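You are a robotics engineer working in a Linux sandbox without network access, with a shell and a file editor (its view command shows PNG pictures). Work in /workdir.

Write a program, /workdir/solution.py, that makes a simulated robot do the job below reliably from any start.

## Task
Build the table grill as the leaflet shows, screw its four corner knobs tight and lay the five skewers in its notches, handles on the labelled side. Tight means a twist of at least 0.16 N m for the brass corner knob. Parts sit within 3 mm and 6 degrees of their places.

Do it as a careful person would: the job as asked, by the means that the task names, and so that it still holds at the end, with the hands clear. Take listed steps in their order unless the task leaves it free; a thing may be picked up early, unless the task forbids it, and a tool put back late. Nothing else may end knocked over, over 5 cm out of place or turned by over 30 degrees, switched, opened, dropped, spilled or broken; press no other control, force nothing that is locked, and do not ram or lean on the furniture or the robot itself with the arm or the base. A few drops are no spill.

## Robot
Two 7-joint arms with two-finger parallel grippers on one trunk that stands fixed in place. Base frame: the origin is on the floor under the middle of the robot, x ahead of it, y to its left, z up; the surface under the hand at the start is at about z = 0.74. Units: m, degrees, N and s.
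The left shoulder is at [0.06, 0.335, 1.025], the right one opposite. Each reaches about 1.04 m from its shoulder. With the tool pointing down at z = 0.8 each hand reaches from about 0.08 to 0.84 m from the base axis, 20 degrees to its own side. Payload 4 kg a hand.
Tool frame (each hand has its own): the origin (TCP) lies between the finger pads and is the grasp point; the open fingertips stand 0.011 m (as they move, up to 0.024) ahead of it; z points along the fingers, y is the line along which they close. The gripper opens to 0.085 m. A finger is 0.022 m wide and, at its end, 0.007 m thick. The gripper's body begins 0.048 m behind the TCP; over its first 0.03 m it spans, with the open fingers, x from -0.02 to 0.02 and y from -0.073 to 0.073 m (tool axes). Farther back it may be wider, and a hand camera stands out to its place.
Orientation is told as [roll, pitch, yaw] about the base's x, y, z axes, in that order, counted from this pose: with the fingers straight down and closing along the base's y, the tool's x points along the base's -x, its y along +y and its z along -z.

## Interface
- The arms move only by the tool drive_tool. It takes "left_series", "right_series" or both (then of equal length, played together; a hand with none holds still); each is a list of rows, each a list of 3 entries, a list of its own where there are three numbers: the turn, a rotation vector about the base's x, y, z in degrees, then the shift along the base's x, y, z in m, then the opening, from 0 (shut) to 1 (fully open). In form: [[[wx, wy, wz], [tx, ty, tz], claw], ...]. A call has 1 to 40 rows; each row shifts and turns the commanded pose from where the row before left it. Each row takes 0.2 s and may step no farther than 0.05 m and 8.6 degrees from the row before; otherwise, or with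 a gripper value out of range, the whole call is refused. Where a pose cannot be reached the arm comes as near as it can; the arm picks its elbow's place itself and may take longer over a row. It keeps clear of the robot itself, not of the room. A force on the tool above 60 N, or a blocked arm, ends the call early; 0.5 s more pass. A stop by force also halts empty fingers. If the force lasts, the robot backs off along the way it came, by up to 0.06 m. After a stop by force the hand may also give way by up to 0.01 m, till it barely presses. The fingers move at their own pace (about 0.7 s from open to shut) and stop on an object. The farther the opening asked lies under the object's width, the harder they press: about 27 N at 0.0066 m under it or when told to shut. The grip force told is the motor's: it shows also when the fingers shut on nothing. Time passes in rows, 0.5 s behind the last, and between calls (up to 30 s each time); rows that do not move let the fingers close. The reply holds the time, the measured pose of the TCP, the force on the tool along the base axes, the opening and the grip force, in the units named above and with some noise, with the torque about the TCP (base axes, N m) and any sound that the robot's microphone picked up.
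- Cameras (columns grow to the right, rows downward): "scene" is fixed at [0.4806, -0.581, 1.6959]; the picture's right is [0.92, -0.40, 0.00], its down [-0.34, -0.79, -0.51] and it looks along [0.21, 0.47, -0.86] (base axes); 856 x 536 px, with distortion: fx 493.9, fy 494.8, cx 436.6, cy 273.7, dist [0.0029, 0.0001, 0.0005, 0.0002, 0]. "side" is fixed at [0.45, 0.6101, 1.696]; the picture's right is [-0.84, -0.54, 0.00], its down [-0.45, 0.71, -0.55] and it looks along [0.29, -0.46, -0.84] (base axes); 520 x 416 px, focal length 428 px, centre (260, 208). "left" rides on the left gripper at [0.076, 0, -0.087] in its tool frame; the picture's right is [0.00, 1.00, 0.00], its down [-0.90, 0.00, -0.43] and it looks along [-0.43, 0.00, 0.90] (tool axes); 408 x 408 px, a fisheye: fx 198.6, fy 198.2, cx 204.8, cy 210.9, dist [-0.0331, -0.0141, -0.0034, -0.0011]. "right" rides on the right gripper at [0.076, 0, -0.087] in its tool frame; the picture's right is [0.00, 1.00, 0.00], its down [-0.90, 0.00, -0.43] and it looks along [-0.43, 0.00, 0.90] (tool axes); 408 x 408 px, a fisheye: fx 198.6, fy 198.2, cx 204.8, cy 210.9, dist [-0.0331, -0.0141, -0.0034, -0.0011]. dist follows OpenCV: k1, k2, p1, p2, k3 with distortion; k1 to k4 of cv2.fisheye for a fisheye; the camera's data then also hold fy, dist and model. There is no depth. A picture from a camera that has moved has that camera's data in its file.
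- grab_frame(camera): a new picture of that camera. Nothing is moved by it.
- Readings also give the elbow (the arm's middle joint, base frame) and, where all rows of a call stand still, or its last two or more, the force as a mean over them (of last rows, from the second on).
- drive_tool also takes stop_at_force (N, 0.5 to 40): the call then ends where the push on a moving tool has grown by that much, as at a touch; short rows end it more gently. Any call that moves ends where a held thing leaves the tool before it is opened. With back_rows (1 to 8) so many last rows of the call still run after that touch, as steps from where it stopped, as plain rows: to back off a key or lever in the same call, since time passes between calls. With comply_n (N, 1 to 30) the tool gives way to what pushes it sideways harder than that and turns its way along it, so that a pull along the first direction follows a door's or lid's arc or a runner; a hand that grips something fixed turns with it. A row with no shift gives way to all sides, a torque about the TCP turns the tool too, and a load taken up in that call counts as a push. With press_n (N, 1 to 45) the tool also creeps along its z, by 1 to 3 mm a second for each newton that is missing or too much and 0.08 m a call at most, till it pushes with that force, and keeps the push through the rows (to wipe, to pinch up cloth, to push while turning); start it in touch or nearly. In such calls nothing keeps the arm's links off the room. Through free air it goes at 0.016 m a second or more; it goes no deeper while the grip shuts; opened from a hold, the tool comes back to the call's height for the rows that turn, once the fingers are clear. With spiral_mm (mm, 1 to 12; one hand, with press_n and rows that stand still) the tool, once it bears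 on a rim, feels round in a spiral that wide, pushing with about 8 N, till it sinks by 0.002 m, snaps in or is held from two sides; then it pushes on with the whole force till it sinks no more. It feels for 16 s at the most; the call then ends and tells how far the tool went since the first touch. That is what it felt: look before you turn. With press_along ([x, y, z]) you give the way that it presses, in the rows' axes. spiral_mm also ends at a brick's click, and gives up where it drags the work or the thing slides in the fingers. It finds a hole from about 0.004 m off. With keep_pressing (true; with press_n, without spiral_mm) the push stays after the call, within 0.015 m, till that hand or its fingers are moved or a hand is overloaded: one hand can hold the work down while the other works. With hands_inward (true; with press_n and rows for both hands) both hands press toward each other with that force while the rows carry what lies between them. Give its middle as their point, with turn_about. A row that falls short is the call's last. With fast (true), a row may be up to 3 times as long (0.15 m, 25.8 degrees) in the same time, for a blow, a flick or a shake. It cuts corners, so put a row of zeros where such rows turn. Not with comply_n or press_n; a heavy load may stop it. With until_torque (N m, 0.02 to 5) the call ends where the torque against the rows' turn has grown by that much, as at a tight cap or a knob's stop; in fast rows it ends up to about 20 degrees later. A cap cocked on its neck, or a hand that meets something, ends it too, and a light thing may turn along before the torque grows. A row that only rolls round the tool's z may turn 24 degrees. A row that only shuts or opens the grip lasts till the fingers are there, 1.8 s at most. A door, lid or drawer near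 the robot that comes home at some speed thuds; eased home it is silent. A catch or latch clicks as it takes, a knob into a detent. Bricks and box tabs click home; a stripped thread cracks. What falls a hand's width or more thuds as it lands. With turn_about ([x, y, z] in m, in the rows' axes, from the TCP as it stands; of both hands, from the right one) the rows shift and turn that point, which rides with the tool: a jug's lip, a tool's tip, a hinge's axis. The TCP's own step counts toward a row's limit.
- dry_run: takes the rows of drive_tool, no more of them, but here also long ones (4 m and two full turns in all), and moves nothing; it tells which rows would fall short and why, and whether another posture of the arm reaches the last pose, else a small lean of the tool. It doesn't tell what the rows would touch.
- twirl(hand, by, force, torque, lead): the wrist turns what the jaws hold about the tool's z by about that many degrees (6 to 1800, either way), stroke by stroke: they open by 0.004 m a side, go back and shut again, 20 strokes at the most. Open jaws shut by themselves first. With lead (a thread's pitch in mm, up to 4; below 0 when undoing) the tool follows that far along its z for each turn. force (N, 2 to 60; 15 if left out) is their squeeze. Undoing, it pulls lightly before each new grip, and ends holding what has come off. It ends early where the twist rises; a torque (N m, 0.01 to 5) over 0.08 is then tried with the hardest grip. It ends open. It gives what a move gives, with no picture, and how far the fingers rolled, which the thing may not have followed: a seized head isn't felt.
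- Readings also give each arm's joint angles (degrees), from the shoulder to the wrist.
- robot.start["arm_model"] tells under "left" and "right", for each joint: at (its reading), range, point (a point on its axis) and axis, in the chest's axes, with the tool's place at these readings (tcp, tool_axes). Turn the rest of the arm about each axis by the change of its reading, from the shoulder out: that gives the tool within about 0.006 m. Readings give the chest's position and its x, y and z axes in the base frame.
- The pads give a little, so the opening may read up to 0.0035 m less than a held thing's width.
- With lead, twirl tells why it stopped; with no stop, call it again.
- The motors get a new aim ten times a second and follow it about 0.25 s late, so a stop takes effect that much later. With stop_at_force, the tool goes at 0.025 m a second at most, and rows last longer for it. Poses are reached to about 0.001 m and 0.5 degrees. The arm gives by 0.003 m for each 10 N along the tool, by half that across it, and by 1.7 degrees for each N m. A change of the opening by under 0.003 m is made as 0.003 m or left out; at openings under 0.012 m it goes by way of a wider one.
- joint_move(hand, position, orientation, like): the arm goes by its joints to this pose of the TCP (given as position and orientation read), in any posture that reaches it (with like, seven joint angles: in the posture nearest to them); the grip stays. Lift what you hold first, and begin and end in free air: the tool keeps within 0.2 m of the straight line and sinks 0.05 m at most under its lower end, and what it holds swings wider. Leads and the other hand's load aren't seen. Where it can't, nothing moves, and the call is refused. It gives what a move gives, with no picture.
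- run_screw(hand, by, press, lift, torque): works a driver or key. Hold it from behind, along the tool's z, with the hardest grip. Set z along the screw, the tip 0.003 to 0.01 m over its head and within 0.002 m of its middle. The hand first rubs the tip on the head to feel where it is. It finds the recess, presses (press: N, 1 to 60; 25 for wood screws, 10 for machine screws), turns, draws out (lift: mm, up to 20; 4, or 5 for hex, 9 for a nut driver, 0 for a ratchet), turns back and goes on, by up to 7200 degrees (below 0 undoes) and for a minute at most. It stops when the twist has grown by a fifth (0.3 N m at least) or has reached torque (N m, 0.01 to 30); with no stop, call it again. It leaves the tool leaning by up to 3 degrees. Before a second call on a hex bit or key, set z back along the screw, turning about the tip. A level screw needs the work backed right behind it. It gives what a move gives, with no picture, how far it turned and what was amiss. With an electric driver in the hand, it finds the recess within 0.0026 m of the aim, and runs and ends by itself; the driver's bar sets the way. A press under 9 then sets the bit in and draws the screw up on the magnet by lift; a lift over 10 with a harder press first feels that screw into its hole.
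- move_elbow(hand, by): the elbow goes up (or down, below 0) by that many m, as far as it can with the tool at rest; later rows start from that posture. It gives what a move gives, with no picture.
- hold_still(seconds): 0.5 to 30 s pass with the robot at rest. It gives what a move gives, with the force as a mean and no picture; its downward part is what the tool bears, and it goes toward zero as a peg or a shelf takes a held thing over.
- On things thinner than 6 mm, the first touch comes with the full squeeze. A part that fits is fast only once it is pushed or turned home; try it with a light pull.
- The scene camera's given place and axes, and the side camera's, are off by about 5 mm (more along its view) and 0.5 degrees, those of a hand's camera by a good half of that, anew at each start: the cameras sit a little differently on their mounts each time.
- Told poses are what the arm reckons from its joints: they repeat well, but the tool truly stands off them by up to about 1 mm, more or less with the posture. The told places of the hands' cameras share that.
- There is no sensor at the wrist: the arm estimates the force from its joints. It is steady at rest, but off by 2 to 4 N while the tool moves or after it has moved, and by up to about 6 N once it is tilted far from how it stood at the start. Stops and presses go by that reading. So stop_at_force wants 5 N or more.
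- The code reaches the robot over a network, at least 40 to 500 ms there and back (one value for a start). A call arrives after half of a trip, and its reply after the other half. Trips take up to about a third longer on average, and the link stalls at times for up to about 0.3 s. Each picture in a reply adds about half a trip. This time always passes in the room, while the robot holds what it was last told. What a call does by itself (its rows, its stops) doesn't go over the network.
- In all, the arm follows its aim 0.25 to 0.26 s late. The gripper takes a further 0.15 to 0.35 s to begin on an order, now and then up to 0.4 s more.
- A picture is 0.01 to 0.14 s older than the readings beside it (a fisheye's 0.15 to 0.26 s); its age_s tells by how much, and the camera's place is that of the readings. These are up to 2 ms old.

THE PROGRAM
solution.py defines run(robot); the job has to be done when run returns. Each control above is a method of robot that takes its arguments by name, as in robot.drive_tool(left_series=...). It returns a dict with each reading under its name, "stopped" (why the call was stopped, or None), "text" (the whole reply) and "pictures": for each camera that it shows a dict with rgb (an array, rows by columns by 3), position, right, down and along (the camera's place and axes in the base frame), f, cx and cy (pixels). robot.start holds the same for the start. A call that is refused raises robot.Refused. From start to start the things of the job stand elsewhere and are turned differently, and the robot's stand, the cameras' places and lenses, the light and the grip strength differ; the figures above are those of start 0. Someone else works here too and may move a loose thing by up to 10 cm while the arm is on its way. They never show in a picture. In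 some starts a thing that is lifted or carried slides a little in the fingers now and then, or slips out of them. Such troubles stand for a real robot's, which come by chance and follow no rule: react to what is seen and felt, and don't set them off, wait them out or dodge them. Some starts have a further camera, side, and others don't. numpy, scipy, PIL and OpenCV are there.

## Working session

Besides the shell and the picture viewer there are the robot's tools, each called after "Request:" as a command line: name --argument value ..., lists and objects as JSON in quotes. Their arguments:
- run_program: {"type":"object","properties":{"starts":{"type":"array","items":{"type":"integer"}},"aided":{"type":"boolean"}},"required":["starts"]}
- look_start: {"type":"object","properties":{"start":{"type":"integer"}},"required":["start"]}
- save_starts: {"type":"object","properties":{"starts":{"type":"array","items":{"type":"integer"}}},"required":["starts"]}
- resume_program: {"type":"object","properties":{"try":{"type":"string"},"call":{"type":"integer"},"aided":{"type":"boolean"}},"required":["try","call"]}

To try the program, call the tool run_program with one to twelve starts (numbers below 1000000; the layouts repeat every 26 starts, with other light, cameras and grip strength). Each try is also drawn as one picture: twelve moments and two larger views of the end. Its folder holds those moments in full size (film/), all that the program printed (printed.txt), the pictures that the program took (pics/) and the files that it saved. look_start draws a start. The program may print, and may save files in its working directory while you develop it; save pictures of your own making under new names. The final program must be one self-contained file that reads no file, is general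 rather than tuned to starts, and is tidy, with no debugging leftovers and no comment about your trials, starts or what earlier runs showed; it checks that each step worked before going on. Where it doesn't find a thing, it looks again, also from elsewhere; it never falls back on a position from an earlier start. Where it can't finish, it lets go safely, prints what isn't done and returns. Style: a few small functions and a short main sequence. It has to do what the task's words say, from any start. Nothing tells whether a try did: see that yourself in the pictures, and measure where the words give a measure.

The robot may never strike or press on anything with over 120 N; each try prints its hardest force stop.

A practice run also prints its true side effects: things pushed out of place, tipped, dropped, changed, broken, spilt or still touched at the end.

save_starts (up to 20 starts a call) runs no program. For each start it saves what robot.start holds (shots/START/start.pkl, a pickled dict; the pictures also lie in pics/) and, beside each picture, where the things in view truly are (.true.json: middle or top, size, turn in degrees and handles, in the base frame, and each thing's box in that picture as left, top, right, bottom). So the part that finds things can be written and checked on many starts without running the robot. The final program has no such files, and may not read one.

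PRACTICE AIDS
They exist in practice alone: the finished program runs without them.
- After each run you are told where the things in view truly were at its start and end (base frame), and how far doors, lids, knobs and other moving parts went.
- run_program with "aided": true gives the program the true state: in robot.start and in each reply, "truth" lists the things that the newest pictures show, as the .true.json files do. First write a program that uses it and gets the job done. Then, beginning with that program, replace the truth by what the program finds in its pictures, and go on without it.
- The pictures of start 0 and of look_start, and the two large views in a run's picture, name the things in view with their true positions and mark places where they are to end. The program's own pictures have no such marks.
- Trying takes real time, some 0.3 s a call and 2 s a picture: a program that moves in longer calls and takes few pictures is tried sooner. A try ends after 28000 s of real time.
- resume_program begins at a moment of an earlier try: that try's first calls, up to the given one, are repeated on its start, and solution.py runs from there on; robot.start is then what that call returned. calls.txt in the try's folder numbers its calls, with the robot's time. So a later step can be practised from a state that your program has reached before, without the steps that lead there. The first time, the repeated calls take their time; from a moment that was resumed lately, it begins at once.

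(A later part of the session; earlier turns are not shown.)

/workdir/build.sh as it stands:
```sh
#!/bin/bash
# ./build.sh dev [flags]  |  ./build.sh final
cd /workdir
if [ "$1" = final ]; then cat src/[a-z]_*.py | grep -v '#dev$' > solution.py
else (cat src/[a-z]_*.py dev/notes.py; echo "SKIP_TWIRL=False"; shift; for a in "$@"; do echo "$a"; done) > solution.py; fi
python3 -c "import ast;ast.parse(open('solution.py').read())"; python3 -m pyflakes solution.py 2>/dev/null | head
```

```bash
cd /workdir; cat src/d_arms.py src/e_shop.py
```

```text
# ---------------------------------------------------------------- the arms

UPPER_ARM, FOREARM, WRIST = 0.4208, 0.3143, 0.3094
REACH = 0.728
CLEAR_HEIGHT = TABLE + 0.18


def hand_down(p, facing, lean=0.0, toward=0.0):
    """The fingers down but for a lean toward one compass direction, with the camera on the side of another."""
    return Pose(p, turn(turn(Z, toward) @ -Y, lean) @ turn(Z, facing) @ turn(X, 180))


class Arm:
    def __init__(self, robot, state, name):
        self.robot, self.state, self.name = robot, state, name
        self.side = 1 if name == "left" else -1
        self.shoulder = state["chest position"] + vec(0.06, 0.335 * self.side, 0)
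        self.home = hand_down((0.42, 0.45 * self.side, 1.05), 0)
        self.opening = min(self.gap, OPEN)
        self.eye, self.bias, self.white = Pose(), 0 * X, None
        self.load, self.grasp = None, None

    def read(self, key):
        return self.state[f"{self.name}_{key}"]

    @property
    def pose(self):
        R = Rotation.from_euler("xyz", self.read("orientation"), degrees=True).as_matrix()
        return Pose(self.read("position") + self.bias, R @ turn(Y, 180))

    @property
    def gap(self):
        return float(self.read("finger_gap"))

    @property
    def balls(self):
        """The hand with what it holds, in the tool frame."""
        balls = hand_balls(round(self.gap, 3))
        if self.load is None:
            return balls
        kind, hold = self.load.kind, self.grasp.hold
        return np.vstack([balls, np.c_[hold.inv() @ kind.hull[:, :3], kind.hull[:, 3]]])

    @property
    def body(self):
        """Balls that fill the hand and the arm where they are now."""
        balls, pose, elbow = hand_balls(round(self.gap, 3)), self.pose, self.read("elbow")
        links = np.vstack([np.linspace(pose.back(WRIST).p, elbow, 7), np.linspace(elbow, self.shoulder, 8)])
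        return np.vstack([np.c_[pose @ balls[:, :3], balls[:, 3]], np.c_[links, np.full(15, 0.065)]])

    def forearm(self, p, z):
        """The forearm's direction for a tool at p that points along z, with the elbow up and a little out."""
        way = p - WRIST * z - self.shoulder
        length, way = np.clip(norm(way), 0.2, 0.734)[..., None], unit(way)
        up = unit(np.cross(np.cross(way, Z + 0.4 * self.side * Y), way))
        ahead = (UPPER_ARM ** 2 - FOREARM ** 2 + length ** 2) / (2 * length)
        return unit((length - ahead) * way - np.sqrt(UPPER_ARM ** 2 - ahead ** 2) * up)

    def roll(self, poses):
        """How far the last joint is from the middle of its range."""
        hinge = np.cross(self.forearm(poses.p, poses.z), poses.z)
        return np.degrees(np.arctan2(dot(hinge, poses.x), -dot(hinge, poses.y)))

    def strain(self, poses):
        """How awkward tool poses are for this arm; endless where it can't take them."""
        wrist = poses.back(WRIST).p
        stretch, bend = norm(wrist - self.shoulder), angle(self.forearm(poses.p, poses.z), poses.z)
        roll = np.abs(self.roll(poses))
        able = (stretch < REACH) & (stretch > 0.3) & (bend < 108) & (bend > 15) & (roll < 150)
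        able &= (wrist[..., 0] > 0.25) & (wrist[..., 1] * self.side > -0.2) & (wrist[..., 2] > TABLE + 0.1)
        cost = 1.5 * np.exp((stretch - REACH) / 0.012) + np.exp((bend - 108) / 8) + np.exp((25 - bend) / 8)
        return np.where(able, cost + np.exp((roll - 150) / 15), np.inf)

    def within_reach(self, p, z, reach=REACH - 0.005):
        way = p - WRIST * z - self.shoulder
        level = way * (1, 1, 0)
        excess = norm(level) - np.sqrt(np.maximum(reach ** 2 - way[..., 2] ** 2, 0))
        return p - unit(level) * np.maximum(excess, 0)[..., None]

    def between(self, start, end, t):
        """Poses on the way; a large turn goes the way round that the last joint allows."""
        p, spin = start.p + t[:, None] * (end.p - start.p), rotvec(end.R @ start.R.T)
        rolls = self.roll(start), self.roll(end)
        if norm(spin) < 30 and abs(rolls[1] - rolls[0]) < 120:
            return Pose(p, turn(spin, t) @ start.R)
        z = turn(unit(np.cross(start.z, end.z)), t * angle(start.z, end.z)) @ start.z
        p = self.within_reach(p, z, max(REACH - 0.005, *(norm(a.back(WRIST).p - self.shoulder) for a in (start, end))))
        hinge, roll = unit(np.cross(self.forearm(p, z), z)), (rolls[0] + t * (rolls[1] - rolls[0]))[:, None]
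        return tool_frame(p, z, sin(roll) * np.cross(z, hinge) - cos(roll) * hinge)

    def path(self, targets, step=0.048, spin=8.4):
        chain = [self.pose[None]]
        for target in targets:
            count, excess = 1, 2
            while excess > 1:
                poses = self.between(chain[-1][-1], target, np.linspace(0, 1, count + 1))
                twists = poses[:-1].twist_to(poses[1:])
                excess = max(norm(twists[:, :3]).max() * MM / step, norm(twists[:, 3:]).max() / spin)
                count = int(np.ceil(count * min(excess, 4)))
                if count > 500:
                    raise Trouble("no smooth way for the arm")
            chain.append(poses[1:])
        return Pose.join(chain)

    def rows(self, path, rest=0):
        claw = min(self.opening / OPEN, 1.0)
        steps = [[rotvec(b.R @ a.R.T).tolist(), (b.p - a.p).tolist(), claw] for a, b in zip(path[:-1], path[1:])]
        return steps + [[[0, 0, 0], [0, 0, 0], claw]] * rest

    def call(self, control, **arguments):
        reply = getattr(self.robot, control)(**arguments)
        self.state.update(reply)
        return reply

    def drive(self, rows, **options):
        """Tells whether a touch or a twist, if one was asked for, ended the rows early."""
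        for i in range(0, len(rows), 40):
            reply = self.call("drive_tool", **{f"{self.name}_series": rows[i:i + 40]}, **options)
            stopped = reply["stopped"]
            if self.load is not None and self.opening == 0 and ("left the tool" in str(stopped) or self.gap < 0.4 * self.grasp.width):
                self.load.pose = self.pose @ self.grasp.hold.inv()
                raise Slip(f"the {self.load.kind.name} is not in the hand")
            if "out of reach" in reply["text"] or (stopped and not options):
                raise Trouble(f"the {self.name} arm stopped short: {stopped or 'out of reach'}")
            if stopped:
                return True
        return False

    def move(self, *targets, step=0.048, spin=8.4, rest=0, **options):
        return self.drive(self.rows(self.path(targets, step, spin), rest), **options)

    def settle(self, target):
        """Comes to rest at a pose close by, taking out what the arm falls short of it."""
        for _ in range(3):
            self.move(target, step=0.01, spin=3, rest=1)
            if norm(self.pose.twist_to(target) * (1, 1, 1, 2, 2, 2)) < 0.4:
                return

    def open_to(self, opening):
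        self.opening = opening
        self.drive(self.rows(self.pose[None], 1))

    def raised(self, pose, height=CLEAR_HEIGHT):
        balls = self.balls
        rise = max(height - ((pose @ balls[:, :3])[:, 2] - balls[:, 3]).min(), 0)
        return Pose(self.within_reach(pose.p + rise * Z, pose.z), pose.R)

    def travel(self, target, solids, rest=1):
        """Goes to a pose by the first way that keeps clear of these solids, else by the clearest."""
        start, ways = self.pose, []
        hub = self.between(start, target, vec(0.5))[0]
        hub = self.raised(Pose((min(hub.p[0], 0.55), *hub.p[1:]), hub.R), CLEAR_HEIGHT + 0.05)
        up, down = self.raised(start), self.raised(target)
        for vias in ([], [up], [down], [up, down], [up, hub, down]):
            poses = self.path(vias + [target], 0.02, 8)
            gaps, gone = solids.clearance(poses, self.balls), np.cumsum(norm(np.diff(poses.p, axis=0, prepend=poses.p[:1])))
            wanted = np.minimum(np.minimum(gaps[0] + 0.15 * gone, gaps[-1] + 0.15 * (gone[-1] - gone)), 0.03)
            ways.append(((gaps - wanted).min(), gaps[1:].min() - min(gaps[0], 0), vias))
            if ways[-1][0] > -0.003:
                break
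        slack, least, vias = max(ways, key=lambda way: way[0])
        note(2, 'travel', self.name, len(ways), len(vias), '%.3f %.3f' % (slack, least))  #dev
        if least < -0.003:
            raise Trouble(f"no clear way for the {self.name} arm")
        self.move(*vias, target, rest=rest)
        self.lift_elbow()

    def lift_elbow(self):
        way = unit(self.pose.back(WRIST).p - self.shoulder)
        if angle(np.cross(way, self.read("elbow") - self.shoulder), np.cross(way, Z + 0.3 * self.side * Y)) > 50:
            note(1, 'elbow', self.name, self.read("elbow"))  #dev
            self.call("move_elbow", hand=self.name, by=0.25)


# ---------------------------------------------------------------- keeping track of the table

def all_vantages():
    """Tool poses from which the camera sees the origin, the directions it then looks in, and what each costs."""
    rows = grid((0.18, 0.23, 0.29), range(0, 360, 30), (35, 52, 70), range(0, 360, 30), range(4))
    distance, bearing, dip, spin, aim = rows.T
    sight = turn(Z, bearing) @ turn(Y, 90 + dip)
    offsets = turn([(-14, 0, 0), (-14, 28, 0), (-14, -28, 0), (-35, 0, 0)])[aim.astype(int)]
    tools = Pose(-distance[:, None] * sight[..., 2], sight @ turn(Z, spin) @ offsets) @ MOUNT.inv()
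    return tools, sight[..., 2], 8 * distance + 0.25 * (aim > 0) + (angle(tools.z, -Z) / 65) ** 4


VANTAGES, SIGHTS, VANTAGE_COSTS = all_vantages()
# Camera places and facings for the left hand; the right one mirrors them.
SURVEYS = (((0.56, 0.52, 30), (0.80, 0.46, 10), (0.78, 0.20, -15), (0.54, 0.16, -30), (0.52, 0.36, -100)),
           ((0.50, 0.62, -40), (0.72, 0.60, -90), (0.82, 0.32, 70), (0.68, 0.30, 120), (0.62, 0.02, 60), (0.50, 0.22, 20)))
PAN_VIEWS = ((-120, 35, -40), (-70, 40, -20), (-20, 50, -20), (30, 35, -10), (80, 40, -20))


class Shop:
    """The robot and what it knows of the things on the table."""

    def __init__(self, robot):
        state = dict(robot.start)
        self.arms = [Arm(robot, state, name) for name in ("left", "right")]
        self.things, self.pan, self.bench = [], None, None
        self.random = np.random.default_rng(1)

    def other(self, arm):
        return self.arms[arm is self.arms[0]]

    def besides(self, *things):
        return [thing for thing in self.things if thing not in things]

    def obstacles(self, arm):
        return Solids.join([solids_of(self.besides(arm.load)), Solids.of_balls(self.other(arm).body + (0, 0, 0, 0.02))])

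    def go(self, arm, target):
        arm.travel(target, self.obstacles(arm))

    def park(self, arm):
        if norm(arm.pose.p - arm.home.p) > 0.02:
            self.go(arm, arm.home)

    def look(self, arm):
        picture = arm.call("grab_frame", camera=arm.name)["pictures"][arm.name]
        keep_picture(self, arm, picture)  #dev
        return View(picture, arm, self.other(arm).body)

    def look_from(self, arm, tool):
        self.go(arm, Pose(arm.within_reach(tool.p, tool.z), tool.R))
        return self.look(arm)

    def vantage(self, arm, points, taste, subject=None):
        """The best free pose for the camera to see these points from; taste is a cost for each line of sight."""
        tools, now = VANTAGES + points.mean(0), arm.pose
        cost = VANTAGE_COSTS + arm.strain(tools) + taste + norm(tools.p - now.p) + angle(tools.z, now.z) / 150
        cost += np.abs(arm.roll(tools) - arm.roll(now)) / 200 + 0.2 * self.random.random(len(cost))
        obstacles, best = self.obstacles(arm), (np.inf, None)
        screens = Solids.join([solids_of(self.besides(subject)), Solids.of_balls(self.other(arm).body)])
        for i in np.argsort(cost)[:600]:
            if cost[i] >= best[0]:
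                break
            if obstacles.gaps(tools[i], arm.balls).min(initial=1) > 0.03:
                best = min(best, (cost[i] + 4 * screens.hide(points, (tools[i] @ MOUNT).p).mean(), i))
        if best[1] is None:
            raise Trouble(f"no place for the {arm.name} camera")
        return tools[best[1]]

    def views_of(self, arm, points, count=2, subject=None):
        """Pictures of some points from directions that differ well."""
        views = []
        for _ in range(count):
            taste = sum(3 * np.exp(-(angle(SIGHTS, points.mean(0) - view.camera.p) / 45) ** 2) for view in views)
            views.append(self.look_from(arm, self.vantage(arm, points, taste, subject)))
        return views

    def survey(self, stations):
        views = []
        for arm in self.arms:
            self.park(self.other(arm))
            arm.opening = 0
            for x, y, facing in stations:
                tool = hand_down(0 * X, arm.side * facing, 25, arm.side * np.clip(facing, -40, 40))
                views.append(self.look_from(arm, tool + (vec(x, arm.side * y, 1.06) - (tool @ MOUNT).p)))
            if arm.white is None:
                arm.white = table_colour([view for view in views if view.arm is arm])
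        return views

    def pan_views(self, arm):
        self.park(self.other(arm))
        views = []
        for facing, lean, toward in PAN_VIEWS:
            tool = hand_down(0 * X, arm.side * facing, lean, arm.side * toward)
            tool += self.pan.pose.p + 0.05 * Z - tool @ MOUNT @ vec(0, -0.035, 0.248)
            views.append(self.look_from(arm, tool + Z * max(TABLE + 0.175 - tool.p[2], 0)))
        return views

    def get_bearings(self):
        """Finds the pan, the cameras' seats on their mounts, the fixed things and the parts."""
        views = []
        for stations in SURVEYS:
            views += self.survey(stations)
            self.things = discover(PAN, views, [], level_grid(Pose(TABLE * Z), (0.45, 1), (-0.4, 0.4)), 1)
            if self.things:
                break
        else:
            raise Trouble("the pan is not to be seen")
        self.pan, poses = self.things[0], {}
        for arm in self.arms[::-1]:
            views += self.pan_views(arm)
            poses[arm] = calibrate(arm, self.pan.pose, [view for view in views if view.arm is arm], solids_of([]))
        self.pan.pose = levelled(Pose(*(np.mean([getattr(p, part) for p in poses.values()], axis=0) for part in "pR")))
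        for arm, pose in poses.items():
            arm.bias = self.pan.pose.p - pose.p
        self.find_furniture(views)
        self.find_parts(views)
        if any(self.missing(kind) for kind in PARTS):
            self.find_parts(views + self.survey(SURVEYS[1]))

    def find_furniture(self, views):
        starts = Pose(self.pan.pose.p + grid(np.arange(-0.12, 0.13, 0.012), np.arange(-0.12, 0.13, 0.012), [0]))
        self.bench = Thing(BENCH, Evidence(BENCH, views, self.things).climb(starts))
        places = self.bench.pose @ grid(np.arange(0.13, 0.3, 0.015), np.arange(-0.2, 0.21, 0.015), [0])
        starts = Pose.join([Pose(places, turn(Z, yaw)) @ LEAFLET.upright for yaw in (-8, 0, 8)])
        leaflet = Evidence(LEAFLET, views, self.things).focus(places.mean(0) + 0.1 * Z, 8).climb(starts)
        self.things += [self.bench, Thing(LEAFLET, leaflet)]

    def missing(self, kind):
        return len(kind.seats) - sum(thing.kind is kind for thing in self.things)

    def find_parts(self, views, places=None):
        for kind in PARTS:
            if self.missing(kind):
                homes = [self.bench.pose @ home for home in kind.homes if places is None]
                area = level_grid(self.bench.pose, (-0.24, 0.4), (-0.61, 0.61)) if places is None else places
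                found = discover(kind, views, self.things, area, self.missing(kind), homes)
                self.things += found
                for thing in found: judge(self, thing, 'found')  #dev

    def search_around(self, point):
        """Looks for missing parts near a point, and then all over the table."""
        arm = self.arms[int(point[1] < 0)]
        self.park(self.other(arm))
        arm.opening, centre = 0, vec(*point[:2], TABLE)
        views = self.views_of(arm, centre + grid((-0.04, 0.04), (-0.04, 0.04), [0.05]), 3)
        self.find_parts(views, level_grid(Pose(centre), (-0.15, 0.15), (-0.15, 0.15), 0.004))
        for stations in SURVEYS:
            if any(self.missing(kind) for kind in PARTS):
                views += self.survey(stations)
                self.find_parts(views)

    def refine(self, thing, views, scale=0.5):
        """Fits a thing to fresh views; if it is not there any more, it is looked for and the step begins anew."""
        evidence = Evidence(thing.kind, views, self.besides(thing)).focus(thing.middle)
        pose = evidence.climb(thing.pose[None], scale * thing.kind.spread)
        shares = [Evidence(thing.kind, views[-1:], self.besides(thing)).share(pose), evidence.share(pose)]
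        if min(shares[0] + 0.2, shares[1]) < thing.kind.least_share:
            note(0, 'gone', thing.kind.name, np.array(shares))  #dev
            raise Gone(thing)
        thing.pose = evidence.sharpened(pose)
        judge(self, thing, 'refined %.2f %.2f' % tuple(shares))  #dev

    def inspect(self, arm, thing):
        self.park(self.other(arm))
        return self.views_of(arm, thing.pose @ thing.kind.landmarks, 2, thing)

    def register(self, views):
        """Follows the pan, and sets each view right by where it shows the pan."""
        others = solids_of(self.besides(self.pan))
        pose, share = fit_edges(PAN, self.pan.pose, views, others, vec(1.5, 1.5, 0.1, 0.02, 0.02, 0.6))
        step = levelled(pose) @ self.pan.pose.inv()
        for thing in self.things:
            if thing is self.pan or thing.seat is not None:
                thing.pose = step @ thing.pose
        for view in views:
            seen, _ = fit_edges(PAN, self.pan.pose, [view], others, vec(0.4, 0.4, 0.4, 0.05, 0.05, 0.1), 0 * WOBBLE)
            view.correction = self.pan.pose @ seen.inv()
        judge(self, self.pan, 'pan %.2f' % share, 2)  #dev

    def see_load(self, arm, views, scale=1.0):
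        """Finds how the part sits in the fingers."""
        thing, hold = arm.load, arm.grasp.hold
        pose, kind = arm.pose @ hold.inv(), arm.load.kind
        evidence = Evidence(kind, views, [t for t in self.besides(thing) if t.kind.colour == kind.colour])
        pose = evidence.climb(pose[None], scale * kind.slide, about=hold)
        if kind.edge_boxes:
            pose = fit_edges(kind, pose, views, solids_of(self.besides(thing)), scale * vec(2, 2, 2, 1.5, 1.5, 1.5), 0.2 * WOBBLE)[0]
        thing.pose, arm.grasp = pose, arm.grasp._replace(hold=pose.inv() @ arm.pose)
        note(1, 'slid', hold.twist_to(arm.grasp.hold), '%.2f' % evidence.share(pose))  #dev
        judge(self, thing, 'held')  #dev
```

```bash
cd /workdir; cat src/f_plan.py src/g_skills.py dev/notes.py
```

```text
# ---------------------------------------------------------------- planning

Plan = collections.namedtuple("Plan", "cost thing arm grasp start end final")


def efforts(shop, arm, thing, pose, picking, allowed=True, lift=0.03):
    """For each grasp, the least effort of taking a thing from a pose or bringing it there, and the like pose that has it."""
    kind, solids = thing.kind, solids_of(shop.besides(thing))
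    poses = pose @ kind.same
    tools = poses[:, None] @ (kind.picks if picking else kind.holds)
    cost = np.where(allowed, np.maximum(arm.strain(tools), arm.strain(tools + lift * Z)), np.inf)
    for i, g in np.argwhere(np.isfinite(cost)):
        grasp = kind.grasps[g]
        gaps = solids.gaps(tools[i, g], hand_balls(grasp.opening if picking else grasp.width + RELEASE))
        cost[i, g] += 4 * np.exp(-gaps / 0.003).sum() + grasp.cost / 2 if gaps.min(initial=1) > 0 else np.inf
    return cost.min(0), poses[cost.argmin(0)]


def fewest(costs, count=12):
    return np.isfinite(costs) & (costs <= np.sort(costs)[:count].max())


def cheapest(thing, arm, taking, bringing, final):
    total = taking[0] + bringing[0]
    g = total.argmin()
    return Plan(total[g], thing, arm, thing.kind.grasps[g], taking[1][g], bringing[1][g], final)


def free_rests(shop, thing, count):
    """Poses in which a thing could be put down on the table, well clear of the others and mostly near the middle."""
    kind, found = thing.kind, []
    solids = Solids.join([solids_of(shop.besides(thing, shop.bench)), shop.bench.solids[1:]])
    for _ in range(40 * count):
        place = vec(shop.random.uniform(-0.22, 0.15), np.clip(shop.random.normal(0, 0.25), -0.52, 0.52), 0)
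        pose = Pose(place, turn(Z, shop.random.uniform(0, 360))) @ kind.rests[shop.random.integers(len(kind.rests))]
        if (pose @ kind.corners)[:, 0].min() > -0.215 and solids.gaps(shop.bench.pose @ pose, kind.hull).min(initial=1) > 0.015:
            found.append(shop.bench.pose @ pose)
            if len(found) == count:
                break
    return found


def plan_move(shop, things, goal):
    """The easiest move of one of these things to a goal, or else to a place from which it can be taken there."""
    kind = things[0].kind
    bring = {arm: efforts(shop, arm, things[0], goal, False, lift=kind.hover) for arm in shop.arms}
    take = {(thing, arm): efforts(shop, arm, thing, thing.pose, True) for thing in things for arm in shop.arms}
    plans = [cheapest(thing, arm, taking, bring[arm], True) for (thing, arm), taking in take.items()]
    best = min(plans, key=lambda plan: plan.cost + plan.thing.failures)
    if best.cost > 7:
        thing = min(take, key=lambda key: take[key][0].min() + key[0].failures)[0]
        for rest in free_rests(shop, thing, 160 // len(kind.same)):
            onward = min((efforts(shop, arm, thing, rest, True, fewest(bring[arm][0]))[0] + bring[arm][0]).min() for arm in shop.arms)
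            for arm in shop.arms if onward + 2 < best.cost else ():
                plan = cheapest(thing, arm, take[thing, arm], efforts(shop, arm, thing, rest, False, fewest(take[thing, arm][0])), False)
                best = min(best, plan._replace(cost=plan.cost + onward + 2), key=lambda plan: plan.cost)
    if not np.isfinite(best.cost):
        raise Trouble(f"no way to move the {kind.name}")
    note(0, 'plan', kind.name, best.arm.name, '%.1f' % best.cost, best.final, (best.thing.middle * 1000).round(), 'lean %.0f slant %.0f' % (angle(best.grasp.hold.z, -Z), angle(best.grasp.pick.z, best.grasp.hold.z)))  #dev
    return best


# ---------------------------------------------------------------- handling the parts

def pick(shop, plan, views):
    arm, thing, grasp = plan.arm, plan.thing, plan.grasp
    shop.park(shop.other(arm))
    thing.pose, arm.opening = plan.start, grasp.opening
    shop.go(arm, (thing.pose @ grasp.pick).back(0.055))
    shop.refine(thing, views + [shop.look(arm)], 0.2)
    tool = thing.pose @ grasp.pick
    arm.settle(tool.back(0.035))
    arm.move(tool, step=0.005, stop_at_force=6)
    short = tool.inv() @ arm.pose
    if norm(short.p) > 0.004:
        raise Trouble(f"the fingers met something on the way to the {thing.kind.name}")
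    arm.open_to(0)
    note(1, 'gap', arm.gap, 'short', short.p * 1000)  #dev
    if not 0.4 * grasp.width < arm.gap < max(grasp.width + 0.004, grasp.opening - 0.012):
        raise Trouble(f"the fingers missed the {thing.kind.name}")
    arm.load, arm.grasp = thing, grasp._replace(hold=grasp.hold @ short)
    arm.move(arm.pose + 0.03 * Z, step=0.005)


def let_go(arm):
    arm.load.pose = arm.pose @ arm.grasp.hold.inv()
    arm.load = None
    arm.open_to(arm.grasp.width + RELEASE)
    arm.move(arm.pose.back(0.04), step=0.015)


def lower(arm, pose, force=6):
    """Lowers the load to a pose or until it bears on something; tells how far above the pose it is then."""
    tool = pose @ arm.grasp.hold
    arm.move(tool + -0.0015 * Z, step=0.005, stop_at_force=force)
    return arm.pose.p[2] - tool.p[2]


def put_down(shop, arm, pose):
    shop.go(arm, pose @ arm.grasp.hold + 0.025 * Z)
    lower(arm, pose)
    let_go(arm)


def shake_down(arm, start, end, size):
    """Lowers the load a little while it sways and twists by up to so many millimetres, to find a narrow gap."""
    reach = norm(arm.load.kind.corners[:, :2]).max() / MM
    t = np.linspace(0, 1, 25)
    sway = size * np.minimum(1, 6 * (1 - t))[:, None] * np.c_[0.7 * sin(720 * t), sin(1440 * t), 0 * t, 0 * t, 0 * t, 0 * t]
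    sway[:, 5] = np.degrees(size * sin(1080 * t) / reach) * 0.7
    path = Pose(start.p + t[:, None] * (end.p - start.p), start.R).nudged(sway) @ arm.grasp.hold
    arm.drive(arm.rows(Pose.join([arm.pose, path]), 1))


class Fitting:
    """Brings a held part into its seat, guided by the cameras."""

    def __init__(self, shop, arm, goal):
        self.shop, self.arm, self.kind = shop, arm, arm.load.kind
        self.seat, self.cameras = shop.pan.pose.inv() @ goal, [arm]

    def above(self, height, aside=0 * X):
        return self.shop.pan.pose @ (self.seat + height * Z + aside)

    def arrive(self, aside=0 * X):
        shop, arm = self.shop, self.arm
        pose = self.above(self.kind.hover, aside)
        shop.go(arm, pose @ arm.grasp.hold)
        if self.kind.watched:
            watcher, arm.load.pose = shop.other(arm), pose
            watcher.opening = 0
            points = np.vstack([self.above(h * self.kind.hover) @ self.kind.landmarks for h in (1, 0.7)])
            shop.go(watcher, shop.vantage(watcher, points, 4 * (1 - np.abs(SIGHTS @ pose.y)), arm.load))
            self.cameras.append(watcher)

    def observe(self, scale):
        self.arm.load.pose = self.arm.pose @ self.arm.grasp.hold.inv()
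        views = [self.shop.look(camera) for camera in self.cameras]
        self.shop.register(views)
        self.shop.see_load(self.arm, views, scale)
        return self.arm.load.pose

    def line_up(self, height, within, aside=0 * X, scale=0.4):
        self.arm.settle(self.above(height, aside) @ self.arm.grasp.hold)
        for _ in range(3):
            pose = self.observe(scale)
            target = self.above(height, aside)
            off = norm(pose @ self.kind.corners - target @ self.kind.corners).max()
            note(1, 'line up', height, target.twist_to(pose))  #dev
            self.arm.settle(target @ self.arm.grasp.hold)
            if off < within:
                return

    def grate(self):
        inward = -0.012 * np.sign(self.seat.p[1]) * Y
        self.arrive(inward)
        for size in (0, 1.0, 1.8):
            self.line_up(self.kind.hover, 0.002, inward, 1)
            self.arm.settle(self.above(0.009) @ self.arm.grasp.hold)
            if size:
                shake_down(self.arm, self.above(0.007), self.above(0.003), size)
            if lower(self.arm, self.above(0)) < 0.002:
                return True
        return False

    def wall(self):
        self.arrive()
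        self.line_up(self.kind.hover, 0.003, scale=1)
        for size in (0.4, 0.9, 1.5):
            self.line_up(0.075, 0.001)
            shake_down(self.arm, self.above(0.0715), self.above(0.066), size)
            pose = self.observe(0.4)
            feet = (self.above(0).inv() @ pose @ (self.kind.corners[:8] * (1, 1, 0)))[:, 2]
            note(1, 'feet', feet[[0, -1]] * 1000, self.above(0.066).twist_to(pose), self.arm.read('force'))  #dev
            if feet.max() < 0.0685:
                self.arm.move(self.above(0.06) @ self.arm.grasp.hold, step=0.002)
                return lower(self.arm, self.above(0), 8) < 0.003
        return False

    def knob(self):
        self.arrive()
        self.line_up(self.kind.hover, 0.002, scale=1)
        height = lower(self.arm, self.above(0))
        note(1, 'knob height', height)  #dev
        if height > 0.0025:
            self.arm.drive(self.arm.rows(self.arm.pose[None], 2), press_n=10, spiral_mm=4, press_along=[0, 0, -1])
            height = self.arm.pose.p[2] - (self.above(0) @ self.arm.grasp.hold).p[2]
            note(1, 'knob height', height)  #dev
        return height < 0.0025

    def skewer(self):
        self.arrive()
        self.line_up(self.kind.hover, 0.002, scale=1)
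        lower(self.arm, self.above(0.002))
        return True


FITTINGS = {GRATE: Fitting.grate, LONG_WALL: Fitting.wall, END_WALL: Fitting.wall, KNOB: Fitting.knob, SKEWER: Fitting.skewer}


def misfit(shop, thing, seat):
    """By how many times its tolerance a thing is off a seat."""
    twists = (shop.pan.pose @ seat).twist_to(thing.pose @ thing.kind.same)
    return np.maximum(norm(twists[:, :3]) / 2.3, norm(twists[:, 3:] * thing.kind.turn_matters) / 4.5).min()


def confirm(shop, arm, thing, seat):
    views = [shop.look(shop.other(arm))] if thing.kind.watched else []
    views += shop.inspect(arm, thing)
    shop.register(views)
    shop.refine(thing, views, 0.3)
    note(0, 'misfit', thing.kind.name, '%.2f' % misfit(shop, thing, seat))  #dev
    if misfit(shop, thing, seat) < 1:
        thing.seat = seat


def carry(shop, kind, seat):
    """Makes one move toward having a part in this seat."""
    loose = [thing for thing in shop.things if thing.kind is kind and thing.seat is None]
    if not loose:
        return shop.search_around(shop.pan.pose.p)
    plan = plan_move(shop, loose, shop.pan.pose @ seat)
    thing = plan.thing
    thing.failures += 1
    plan.arm.opening = 0
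    views = shop.inspect(plan.arm, thing)
    shop.refine(thing, views)
    plan = plan_move(shop, [thing], shop.pan.pose @ seat)
    pick(shop, plan, views)
    if not plan.final:
        thing.failures -= 2
        return put_down(shop, plan.arm, plan.end)
    if not FITTINGS[kind](Fitting(shop, plan.arm, plan.end)):
        raise Trouble(f"the {kind.name} did not go in")
    let_go(plan.arm)
    confirm(shop, plan.arm, thing, seat)


def tighten(shop, knob):
    """Screws down a knob that sits on its stud; tells whether it came tight."""
    options = [(arm, efforts(shop, arm, knob, shop.pan.pose @ knob.seat, True)) for arm in shop.arms]
    plan = min((cheapest(knob, arm, effort, effort, True) for arm, effort in options), key=lambda plan: plan.cost)
    arm, tool = plan.arm, plan.start @ plan.grasp.hold
    shop.park(shop.other(arm))
    arm.opening = plan.grasp.opening
    shop.go(arm, tool.back(0.035))
    arm.settle(tool.back(0.03))
    arm.move(tool, step=0.005, stop_at_force=6)
    for _ in range(4):
        reply = arm.call("twirl", hand=arm.name, by=1440, force=15, torque=0.22, lead=1.0)
        note(0, 'twirl', reply['stopped'], '|', reply['text'][-400:].replace('\n', ' '), arm.pose.p - tool.p)  #dev
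        if reply["stopped"]:
            break
    arm.open_to(plan.grasp.opening)
    arm.move(arm.pose.back(0.04), step=0.015)
    return True


def free_hands(shop, trouble):
    """After a trouble: puts down what is held, backs off, and looks for what has gone astray."""
    lost = trouble.args[0] if isinstance(trouble, Gone) else None
    for arm in shop.arms:
        if arm.load is not None and isinstance(trouble, Slip):
            lost, arm.load = arm.load, None
        if arm.load is not None:
            thing = arm.load
            arm.move(arm.pose + thing.kind.hover * Z, step=0.01)
            index = [i for i, g in enumerate(thing.kind.grasps) if g.pick is arm.grasp.pick]
            allowed = np.isin(np.arange(len(thing.kind.grasps)), index)
            options = [efforts(shop, arm, thing, rest, False, allowed) for rest in free_rests(shop, thing, 30)]
            put_down(shop, arm, min(options, key=lambda option: option[0].min())[1][index[0]])
        elif shop.obstacles(arm).gaps(arm.pose, arm.balls).min(initial=1) < 0.02:
            arm.open_to(max(arm.opening, arm.gap + RELEASE * (arm.gap > 0.001)))
            arm.move(arm.pose.back(0.04), step=0.015)
    if lost is not None:
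        shop.things.remove(lost)
        shop.search_around(lost.middle)


def install(shop, kind, seat):
    trouble = None
    for _ in range(10):
        try:
            if trouble is not None:
                trouble, past = None, trouble
                free_hands(shop, past)
            carry(shop, kind, seat)
        except Trouble as error:
            trouble = error
            print(f"{shop.arms[0].state['time']:.0f} s: {error}")
        for thing in shop.things:
            if thing.seat is seat:
                return thing
    return None


def run(robot):
    shop = Shop(robot)
    start_notes(shop)  #dev
    shop.get_bearings()
    for kind in PARTS:
        for seat in kind.seats:
            thing = install(shop, kind, seat)
            if thing is None:
                print(f"Not done: the {kind.name} and all that comes after it.")
                return
            if kind is KNOB:
                if SKIP_TWIRL: continue  #dev
                tighten(shop, thing)
    for arm in shop.arms:
        shop.park(arm)


import pickle, time
np.set_printoptions(precision=1, suppress=True, linewidth=200)
DEV = dict(n=0, shop=None, log=None)
def start_notes(shop):
    DEV['shop'] = shop; DEV['log'] = open('log.txt', 'w')
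def note(level, *a):
    if DEV['shop'] is None: return
    line = '%4.0f c%3.0f p%d ' % (DEV['shop'].arms[0].state['time'], time.process_time(), DEV['n']) + '  ' * level + ' '.join(map(str, a))
    print(line, file=DEV['log'], flush=True)
_print = print
def print(*a, **k):
    if 'file' not in k: note(0, '!!', *a)
    _print(*a, **k)
def keep_picture(shop, arm, picture):
    DEV['n'] += 1
    st = {k: v for k, v in arm.state.items() if k not in ('pictures', 'arm_model')}
    pic = dict(picture); pic['rgb'] = cv2.imencode('.png', picture['rgb'])[1]
    d = dict(arm=arm.name, pic=pic, state=st, others=shop.other(arm).body,
             arms={a.name: (a.eye.p, a.eye.R, a.bias, a.white) for a in shop.arms},
             things=[(t.kind.name, np.array(t.pose.p), np.array(t.pose.R), t.seat is not None, t is arm.load) for t in shop.things])
    pickle.dump(d, open('p%03d.pkl' % DEV['n'], 'wb'))
    DEV.setdefault('truth', []).insert(0, st.get('truth') or [])
TRUE = {'pan': ('pan', (0, 0, 0.061), 90), 'grate': ('grate', (0, 0, 0.014), 90), 'long wall': ('notched', (0, 0, 0.035), 0),
        'end wall': ('end wall', (0, -0.014, 0.035), 0), 'knob': ('knob', (0, 0, 0.01175), None), 'skewer': ('skewer', (0, 0, 0), 90)}
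def judge(shop, thing, tag, level=1):
    key, centre, dyaw = TRUE[thing.kind.name]; c = thing.pose @ vec(*centre); text = ''
    lists = DEV.get('truth', [])[:40 if tag == 'found' else 2]
    near = [t for l in lists for t in l if key in t['name']]
    if near:
        t = min(near, key=lambda t: round(norm(t['centre'] - c), 2 + (tag == 'found')) if tag == 'found' else norm(t['centre'] - c) > 0.02)
        if norm(t['centre'] - c) > 0.02: t = min(near, key=lambda t: norm(t['centre'] - c))
        yaw = np.degrees(np.arctan2(thing.pose.x[1], thing.pose.x[0]))
        text = 'err %s yaw %.1f tilt %.1f/%.1f' % ((c - t['centre']) * 1000, 0 if dyaw is None else (yaw - t['yaw'] - dyaw + 90) % 180 - 90, angle(thing.pose.z, Z), t['tilt'])
    note(level, tag, thing.kind.name, (c * 1000).round(), text)
```

```bash
cd /workdir; ./build.sh dev SKIP_TWIRL=True; ls runs | tail -20
```

```text
012_start7
013_start7
014_start7
015_start1
015_start11
016_start1
016_start11
016_start18
017_start10
017_start13
017_start16
017_start18
017_start19
017_start2
017_start22
017_start23
017_start24
017_start3
017_start6
017_start8
```

Request:
run_program --starts '[4,0]' --aided true

```text
start 4: the program crashed; ended at 826 s after 460 calls; force stops 0; side effects: mg end0 is still touched; picture: runs/018_start4/film.png
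truly, at the start (base frame, m): notched grill wall middle [0.67, 0.245, 0.778], turned 0.0 degrees; grill end wall middle [0.552, 0.082, 0.761], turned 142.0 degrees; cast charcoal grate middle [0.583, 0.407, 0.754], turned 95.0 degrees; notched grill wall middle [0.67, 0.297, 0.778], turned 0.0 degrees; grill end wall middle [0.541, -0.045, 0.778], turned -90.0 degrees; cast charcoal grate middle [0.921, 0.434, 0.754], turned -91.0 degrees; dark-handled skewer middle [0.7, -0.177, 0.76], turned -90.0 degrees; dark-handled skewer middle [0.7, -0.221, 0.76], turned -90.0 degrees; dark-handled skewer middle [0.7, -0.265, 0.76], turned -90.0 degrees; dark-handled skewer middle [0.7, -0.309, 0.76], turned -90.0 degrees; dark-handled skewer middle [0.7, -0.353, 0.76], turned -90.0 degrees; brass corner knob middle [0.737, -0.129, 0.752], turned 79.0 degrees; brass corner knob middle [0.878, -0.29, 0.752], turned -9.0 degrees; brass corner knob middle [0.649, -0.406, 0.752], turned 110.0 degrees; brass corner knob middle [0.536, -0.257, 0.752], turned 6.0 degrees; table grill pan middle [0.705, 0.035, 0.801], turned -90.0 degrees
truly, at the end (base frame, m): notched grill wall middle [0.77, 0.035, 0.815], turned -90.0 degrees; grill end wall middle [0.734, 0.205, 0.961], turned -179.0 degrees; cast charcoal grate middle [0.705, -0.028, 0.788], turned 90.0 degrees; notched grill wall middle [0.64, 0.035, 0.815], turned -90.0 degrees; grill end wall middle [0.706, -0.109, 0.815], turned 0.0 degrees; cast charcoal grate middle [0.705, 0.096, 0.788], turned -90.0 degrees; dark-handled skewer middle [0.7, -0.177, 0.76], turned -90.0 degrees; dark-handled skewer middle [0.7, -0.221, 0.76], turned -90.0 degrees; dark-handled skewer middle [0.7, -0.265, 0.76], turned -90.0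 degrees; dark-handled skewer middle [0.7, -0.309, 0.76], turned -90.0 degrees; dark-handled skewer middle [0.7, -0.353, 0.76], turned -90.0 degrees; brass corner knob middle [0.737, -0.129, 0.752], turned 79.0 degrees; brass corner knob middle [0.878, -0.29, 0.752], turned -9.0 degrees; brass corner knob middle [0.649, -0.406, 0.752], turned 110.0 degrees; brass corner knob middle [0.536, -0.257, 0.752], turned 6.0 degrees; table grill pan middle [0.705, 0.035, 0.801], turned -90.0 degrees
122 s: the left arm stopped short: out of reach
224 s: the grate is not where it was
Traceback (most recent call last):
  File "solution.py", line 1500, in run
    thing = install(shop, kind, seat)
  File "solution.py", line 1484, in install
    carry(shop, kind, seat)
    ~~~~~^^^^^^^^^^^^^^^^^^
  File "solution.py", line 1430, in carry
    if not FITTINGS[kind](Fitting(shop, plan.arm, plan.end)):
           ~~~~~~~~~~~~~~^^^^^^^^^^^^^^^^^^^^^^^^^^^^^^^^^^^
  File "solution.py", line 1365, in wall
    self.line_up(self.kind.hover, 0.003, scale=1)
    ~~~~~~~~~~~~^^^^^^^^^^^^^^^^^^^^^^^^^^^^^^^^^
  File "solution.py", line 1343, in line_up
    pose = self.observe(scale)
  File "solution.py", line 1337, in observe
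    self.shop.see_load(self.arm, views, scale)
    ~~~~~~~~~~~~~~~~~~^^^^^^^^^^^^^^^^^^^^^^^^
  File "solution.py", line 1192, in see_load
    pose = fit_edges(kind, pose, views, solids_of(self.besides(thing)), scale * vec(2, 2, 2, 1.5, 1.5, 1.5), 0.2 * WOBBLE)[0]
           ~~~~~~~~~^^^^^^^^^^^^^^^^^^^^^^^^^^^^^^^^^^^^^^^^^^^^^^^^^^^^^^^^^^^^^^^^^^^^^^^^^^^^^^^^^^^^^^^^^^^^^^^^^^^^^^
  File "solution.py", line 670, in fit_edges
    edges = [Edges(view, kind, pose, solids) for view in views]
             ~~~~~^^^^^^^^^^^^^^^^^^^^^^^^^^
  File "solution.py", line 631, in __init__
    self.sway = -Pose().twist_to(swayed).T * 100
                 ~~~~~~~~~~~~~~~^^^^^^^^
  File "solution.py", line 125, in twist_to
    return np.concatenate([step.p / MM, rotvec(step.R)], axis=-1)
                                        ~~~~~~^^^^^^^^
  File "solution.py", line 74, in rotvec
    return Rotation.from_matrix(R).as_rotvec(degrees=True)
           ~~~~~~~~~~~~~~~~~~~~^^^
  File "scipy/spatial/transform/_rotation.pyx", line 1143, in scipy.spatial.transform._rotation.Rotation.from_matrix
ValueError: Non-positive determinant (left-handed or null coordinate frame) in rotation matrix 4: [[ 5.0e+28  5.4e+27 -6.5e+27]
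 [ 5.4e+27  5.8e+26 -7.0e+26]
 [-6.5e+27 -7.0e+26  8.5e+26]].

start 0: the program crashed; ended at 337 s after 213 calls; force stops 0; side effects: mg grate1 is still touched; picture: runs/018_start0/film.png
truly, at the start (base frame, m): notched grill wall middle [0.67, 0.245, 0.778], turned 0.0 degrees; grill end wall middle [0.562, 0.093, 0.761], turned -115.0 degrees; cast charcoal grate middle [0.62, 0.429, 0.754], turned 28.0 degrees; notched grill wall middle [0.67, 0.297, 0.778], turned 0.0 degrees; grill end wall middle [0.546, -0.06, 0.761], turned 114.0 degrees; cast charcoal grate middle [0.928, 0.384, 0.754], turned 109.0 degrees; dark-handled skewer middle [0.7, -0.177, 0.76], turned -90.0 degrees; dark-handled skewer middle [0.7, -0.221, 0.76], turned -90.0 degrees; dark-handled skewer middle [0.7, -0.265, 0.76], turned -90.0 degrees; dark-handled skewer middle [0.7, -0.309, 0.76], turned -90.0 degrees; dark-handled skewer middle [0.656, -0.418, 0.745], turned -70.0 degrees; brass corner knob middle [0.492, -0.363, 0.752], turned -129.0 degrees; brass corner knob middle [0.54, -0.207, 0.752], turned -166.0 degrees; brass corner knob middle [0.877, -0.113, 0.752], turned -56.0 degrees; brass corner knob middle [0.542, -0.335, 0.752], turned -87.0 degrees; table grill pan middle [0.705, 0.035, 0.801], turned -90.0 degrees
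truly, at the end (base frame, m): notched grill wall middle [0.67, 0.245, 0.778], turned 0.0 degrees; grill end wall middle [0.562, 0.093, 0.761], turned -115.0 degrees; cast charcoal grate middle [0.706, -0.027, 0.788], turned 90.0 degrees; notched grill wall middle [0.67, 0.297, 0.778], turned 0.0 degrees; grill end wall middle [0.546, -0.06, 0.761], turned 114.0 degrees; cast charcoal grate middle [0.666, 0.066, 0.929], turned 95.0 degrees; dark-handled skewer middle [0.7, -0.177, 0.76], turned -90.0 degrees; dark-handled skewer middle [0.7, -0.221, 0.76], turned -90.0 degrees; dark-handled skewer middle [0.7, -0.265, 0.76], turned -90.0 degrees; dark-handled skewer middle [0.7, -0.309, 0.76], turned -90.0 degrees; dark-handled skewer middle [0.656, -0.418, 0.745], turned -70.0 degrees; brass corner knob middle [0.492, -0.363, 0.752], turned -129.0 degrees; brass corner knob middle [0.54, -0.207, 0.752], turned -166.0 degrees; brass corner knob middle [0.877, -0.113, 0.752], turned -56.0 degrees; brass corner knob middle [0.542, -0.335, 0.752], turned -87.0 degrees; table grill pan middle [0.705, 0.035, 0.801], turned -90.0 degrees
182 s: the left arm stopped short: stopped in row 5 (left hand): the arm was blocked; the commanded pose is now the measured one
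Traceback (most recent call last):
  File "solution.py", line 1500, in run
    thing = install(shop, kind, seat)
  File "solution.py", line 1484, in install
    carry(shop, kind, seat)
    ~~~~~^^^^^^^^^^^^^^^^^^
  File "solution.py", line 1430, in carry
    if not FITTINGS[kind](Fitting(shop, plan.arm, plan.end)):
           ~~~~~~~~~~~~~~^^^^^^^^^^^^^^^^^^^^^^^^^^^^^^^^^^^
  File "solution.py", line 1355, in grate
    self.line_up(self.kind.hover, 0.002, inward, 1)
    ~~~~~~~~~~~~^^^^^^^^^^^^^^^^^^^^^^^^^^^^^^^^^^^
  File "solution.py", line 1343, in line_up
    pose = self.observe(scale)
  File "solution.py", line 1337, in observe
    self.shop.see_load(self.arm, views, scale)
    ~~~~~~~~~~~~~~~~~~^^^^^^^^^^^^^^^^^^^^^^^^
  File "solution.py", line 1192, in see_load
    pose = fit_edges(kind, pose, views, solids_of(self.besides(thing)), scale * vec(2, 2, 2, 1.5, 1.5, 1.5), 0.2 * WOBBLE)[0]
           ~~~~~~~~~^^^^^^^^^^^^^^^^^^^^^^^^^^^^^^^^^^^^^^^^^^^^^^^^^^^^^^^^^^^^^^^^^^^^^^^^^^^^^^^^^^^^^^^^^^^^^^^^^^^^^^
  File "solution.py", line 670, in fit_edges
    edges = [Edges(view, kind, pose, solids) for view in views]
             ~~~~~^^^^^^^^^^^^^^^^^^^^^^^^^^
  File "solution.py", line 631, in __init__
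    self.sway = -Pose().twist_to(swayed).T * 100
                 ~~~~~~~~~~~~~~~^^^^^^^^
  File "solution.py", line 125, in twist_to
    return np.concatenate([step.p / MM, rotvec(step.R)], axis=-1)
                                        ~~~~~~^^^^^^^^
  File "solution.py", line 74, in rotvec
    return Rotation.from_matrix(R).as_rotvec(degrees=True)
           ~~~~~~~~~~~~~~~~~~~~^^^
  File "scipy/spatial/transform/_rotation.pyx", line 1143, in scipy.spatial.transform._rotation.Rotation.from_matrix
ValueError: Non-positive determinant (left-handed or null coordinate frame) in rotation matrix 3: [[ 1.6e+22  4.7e+22 -1.9e+22]
 [ 4.7e+22  1.4e+23 -5.5e+22]
 [-1.9e+22 -5.5e+22  2.2e+22]].
```

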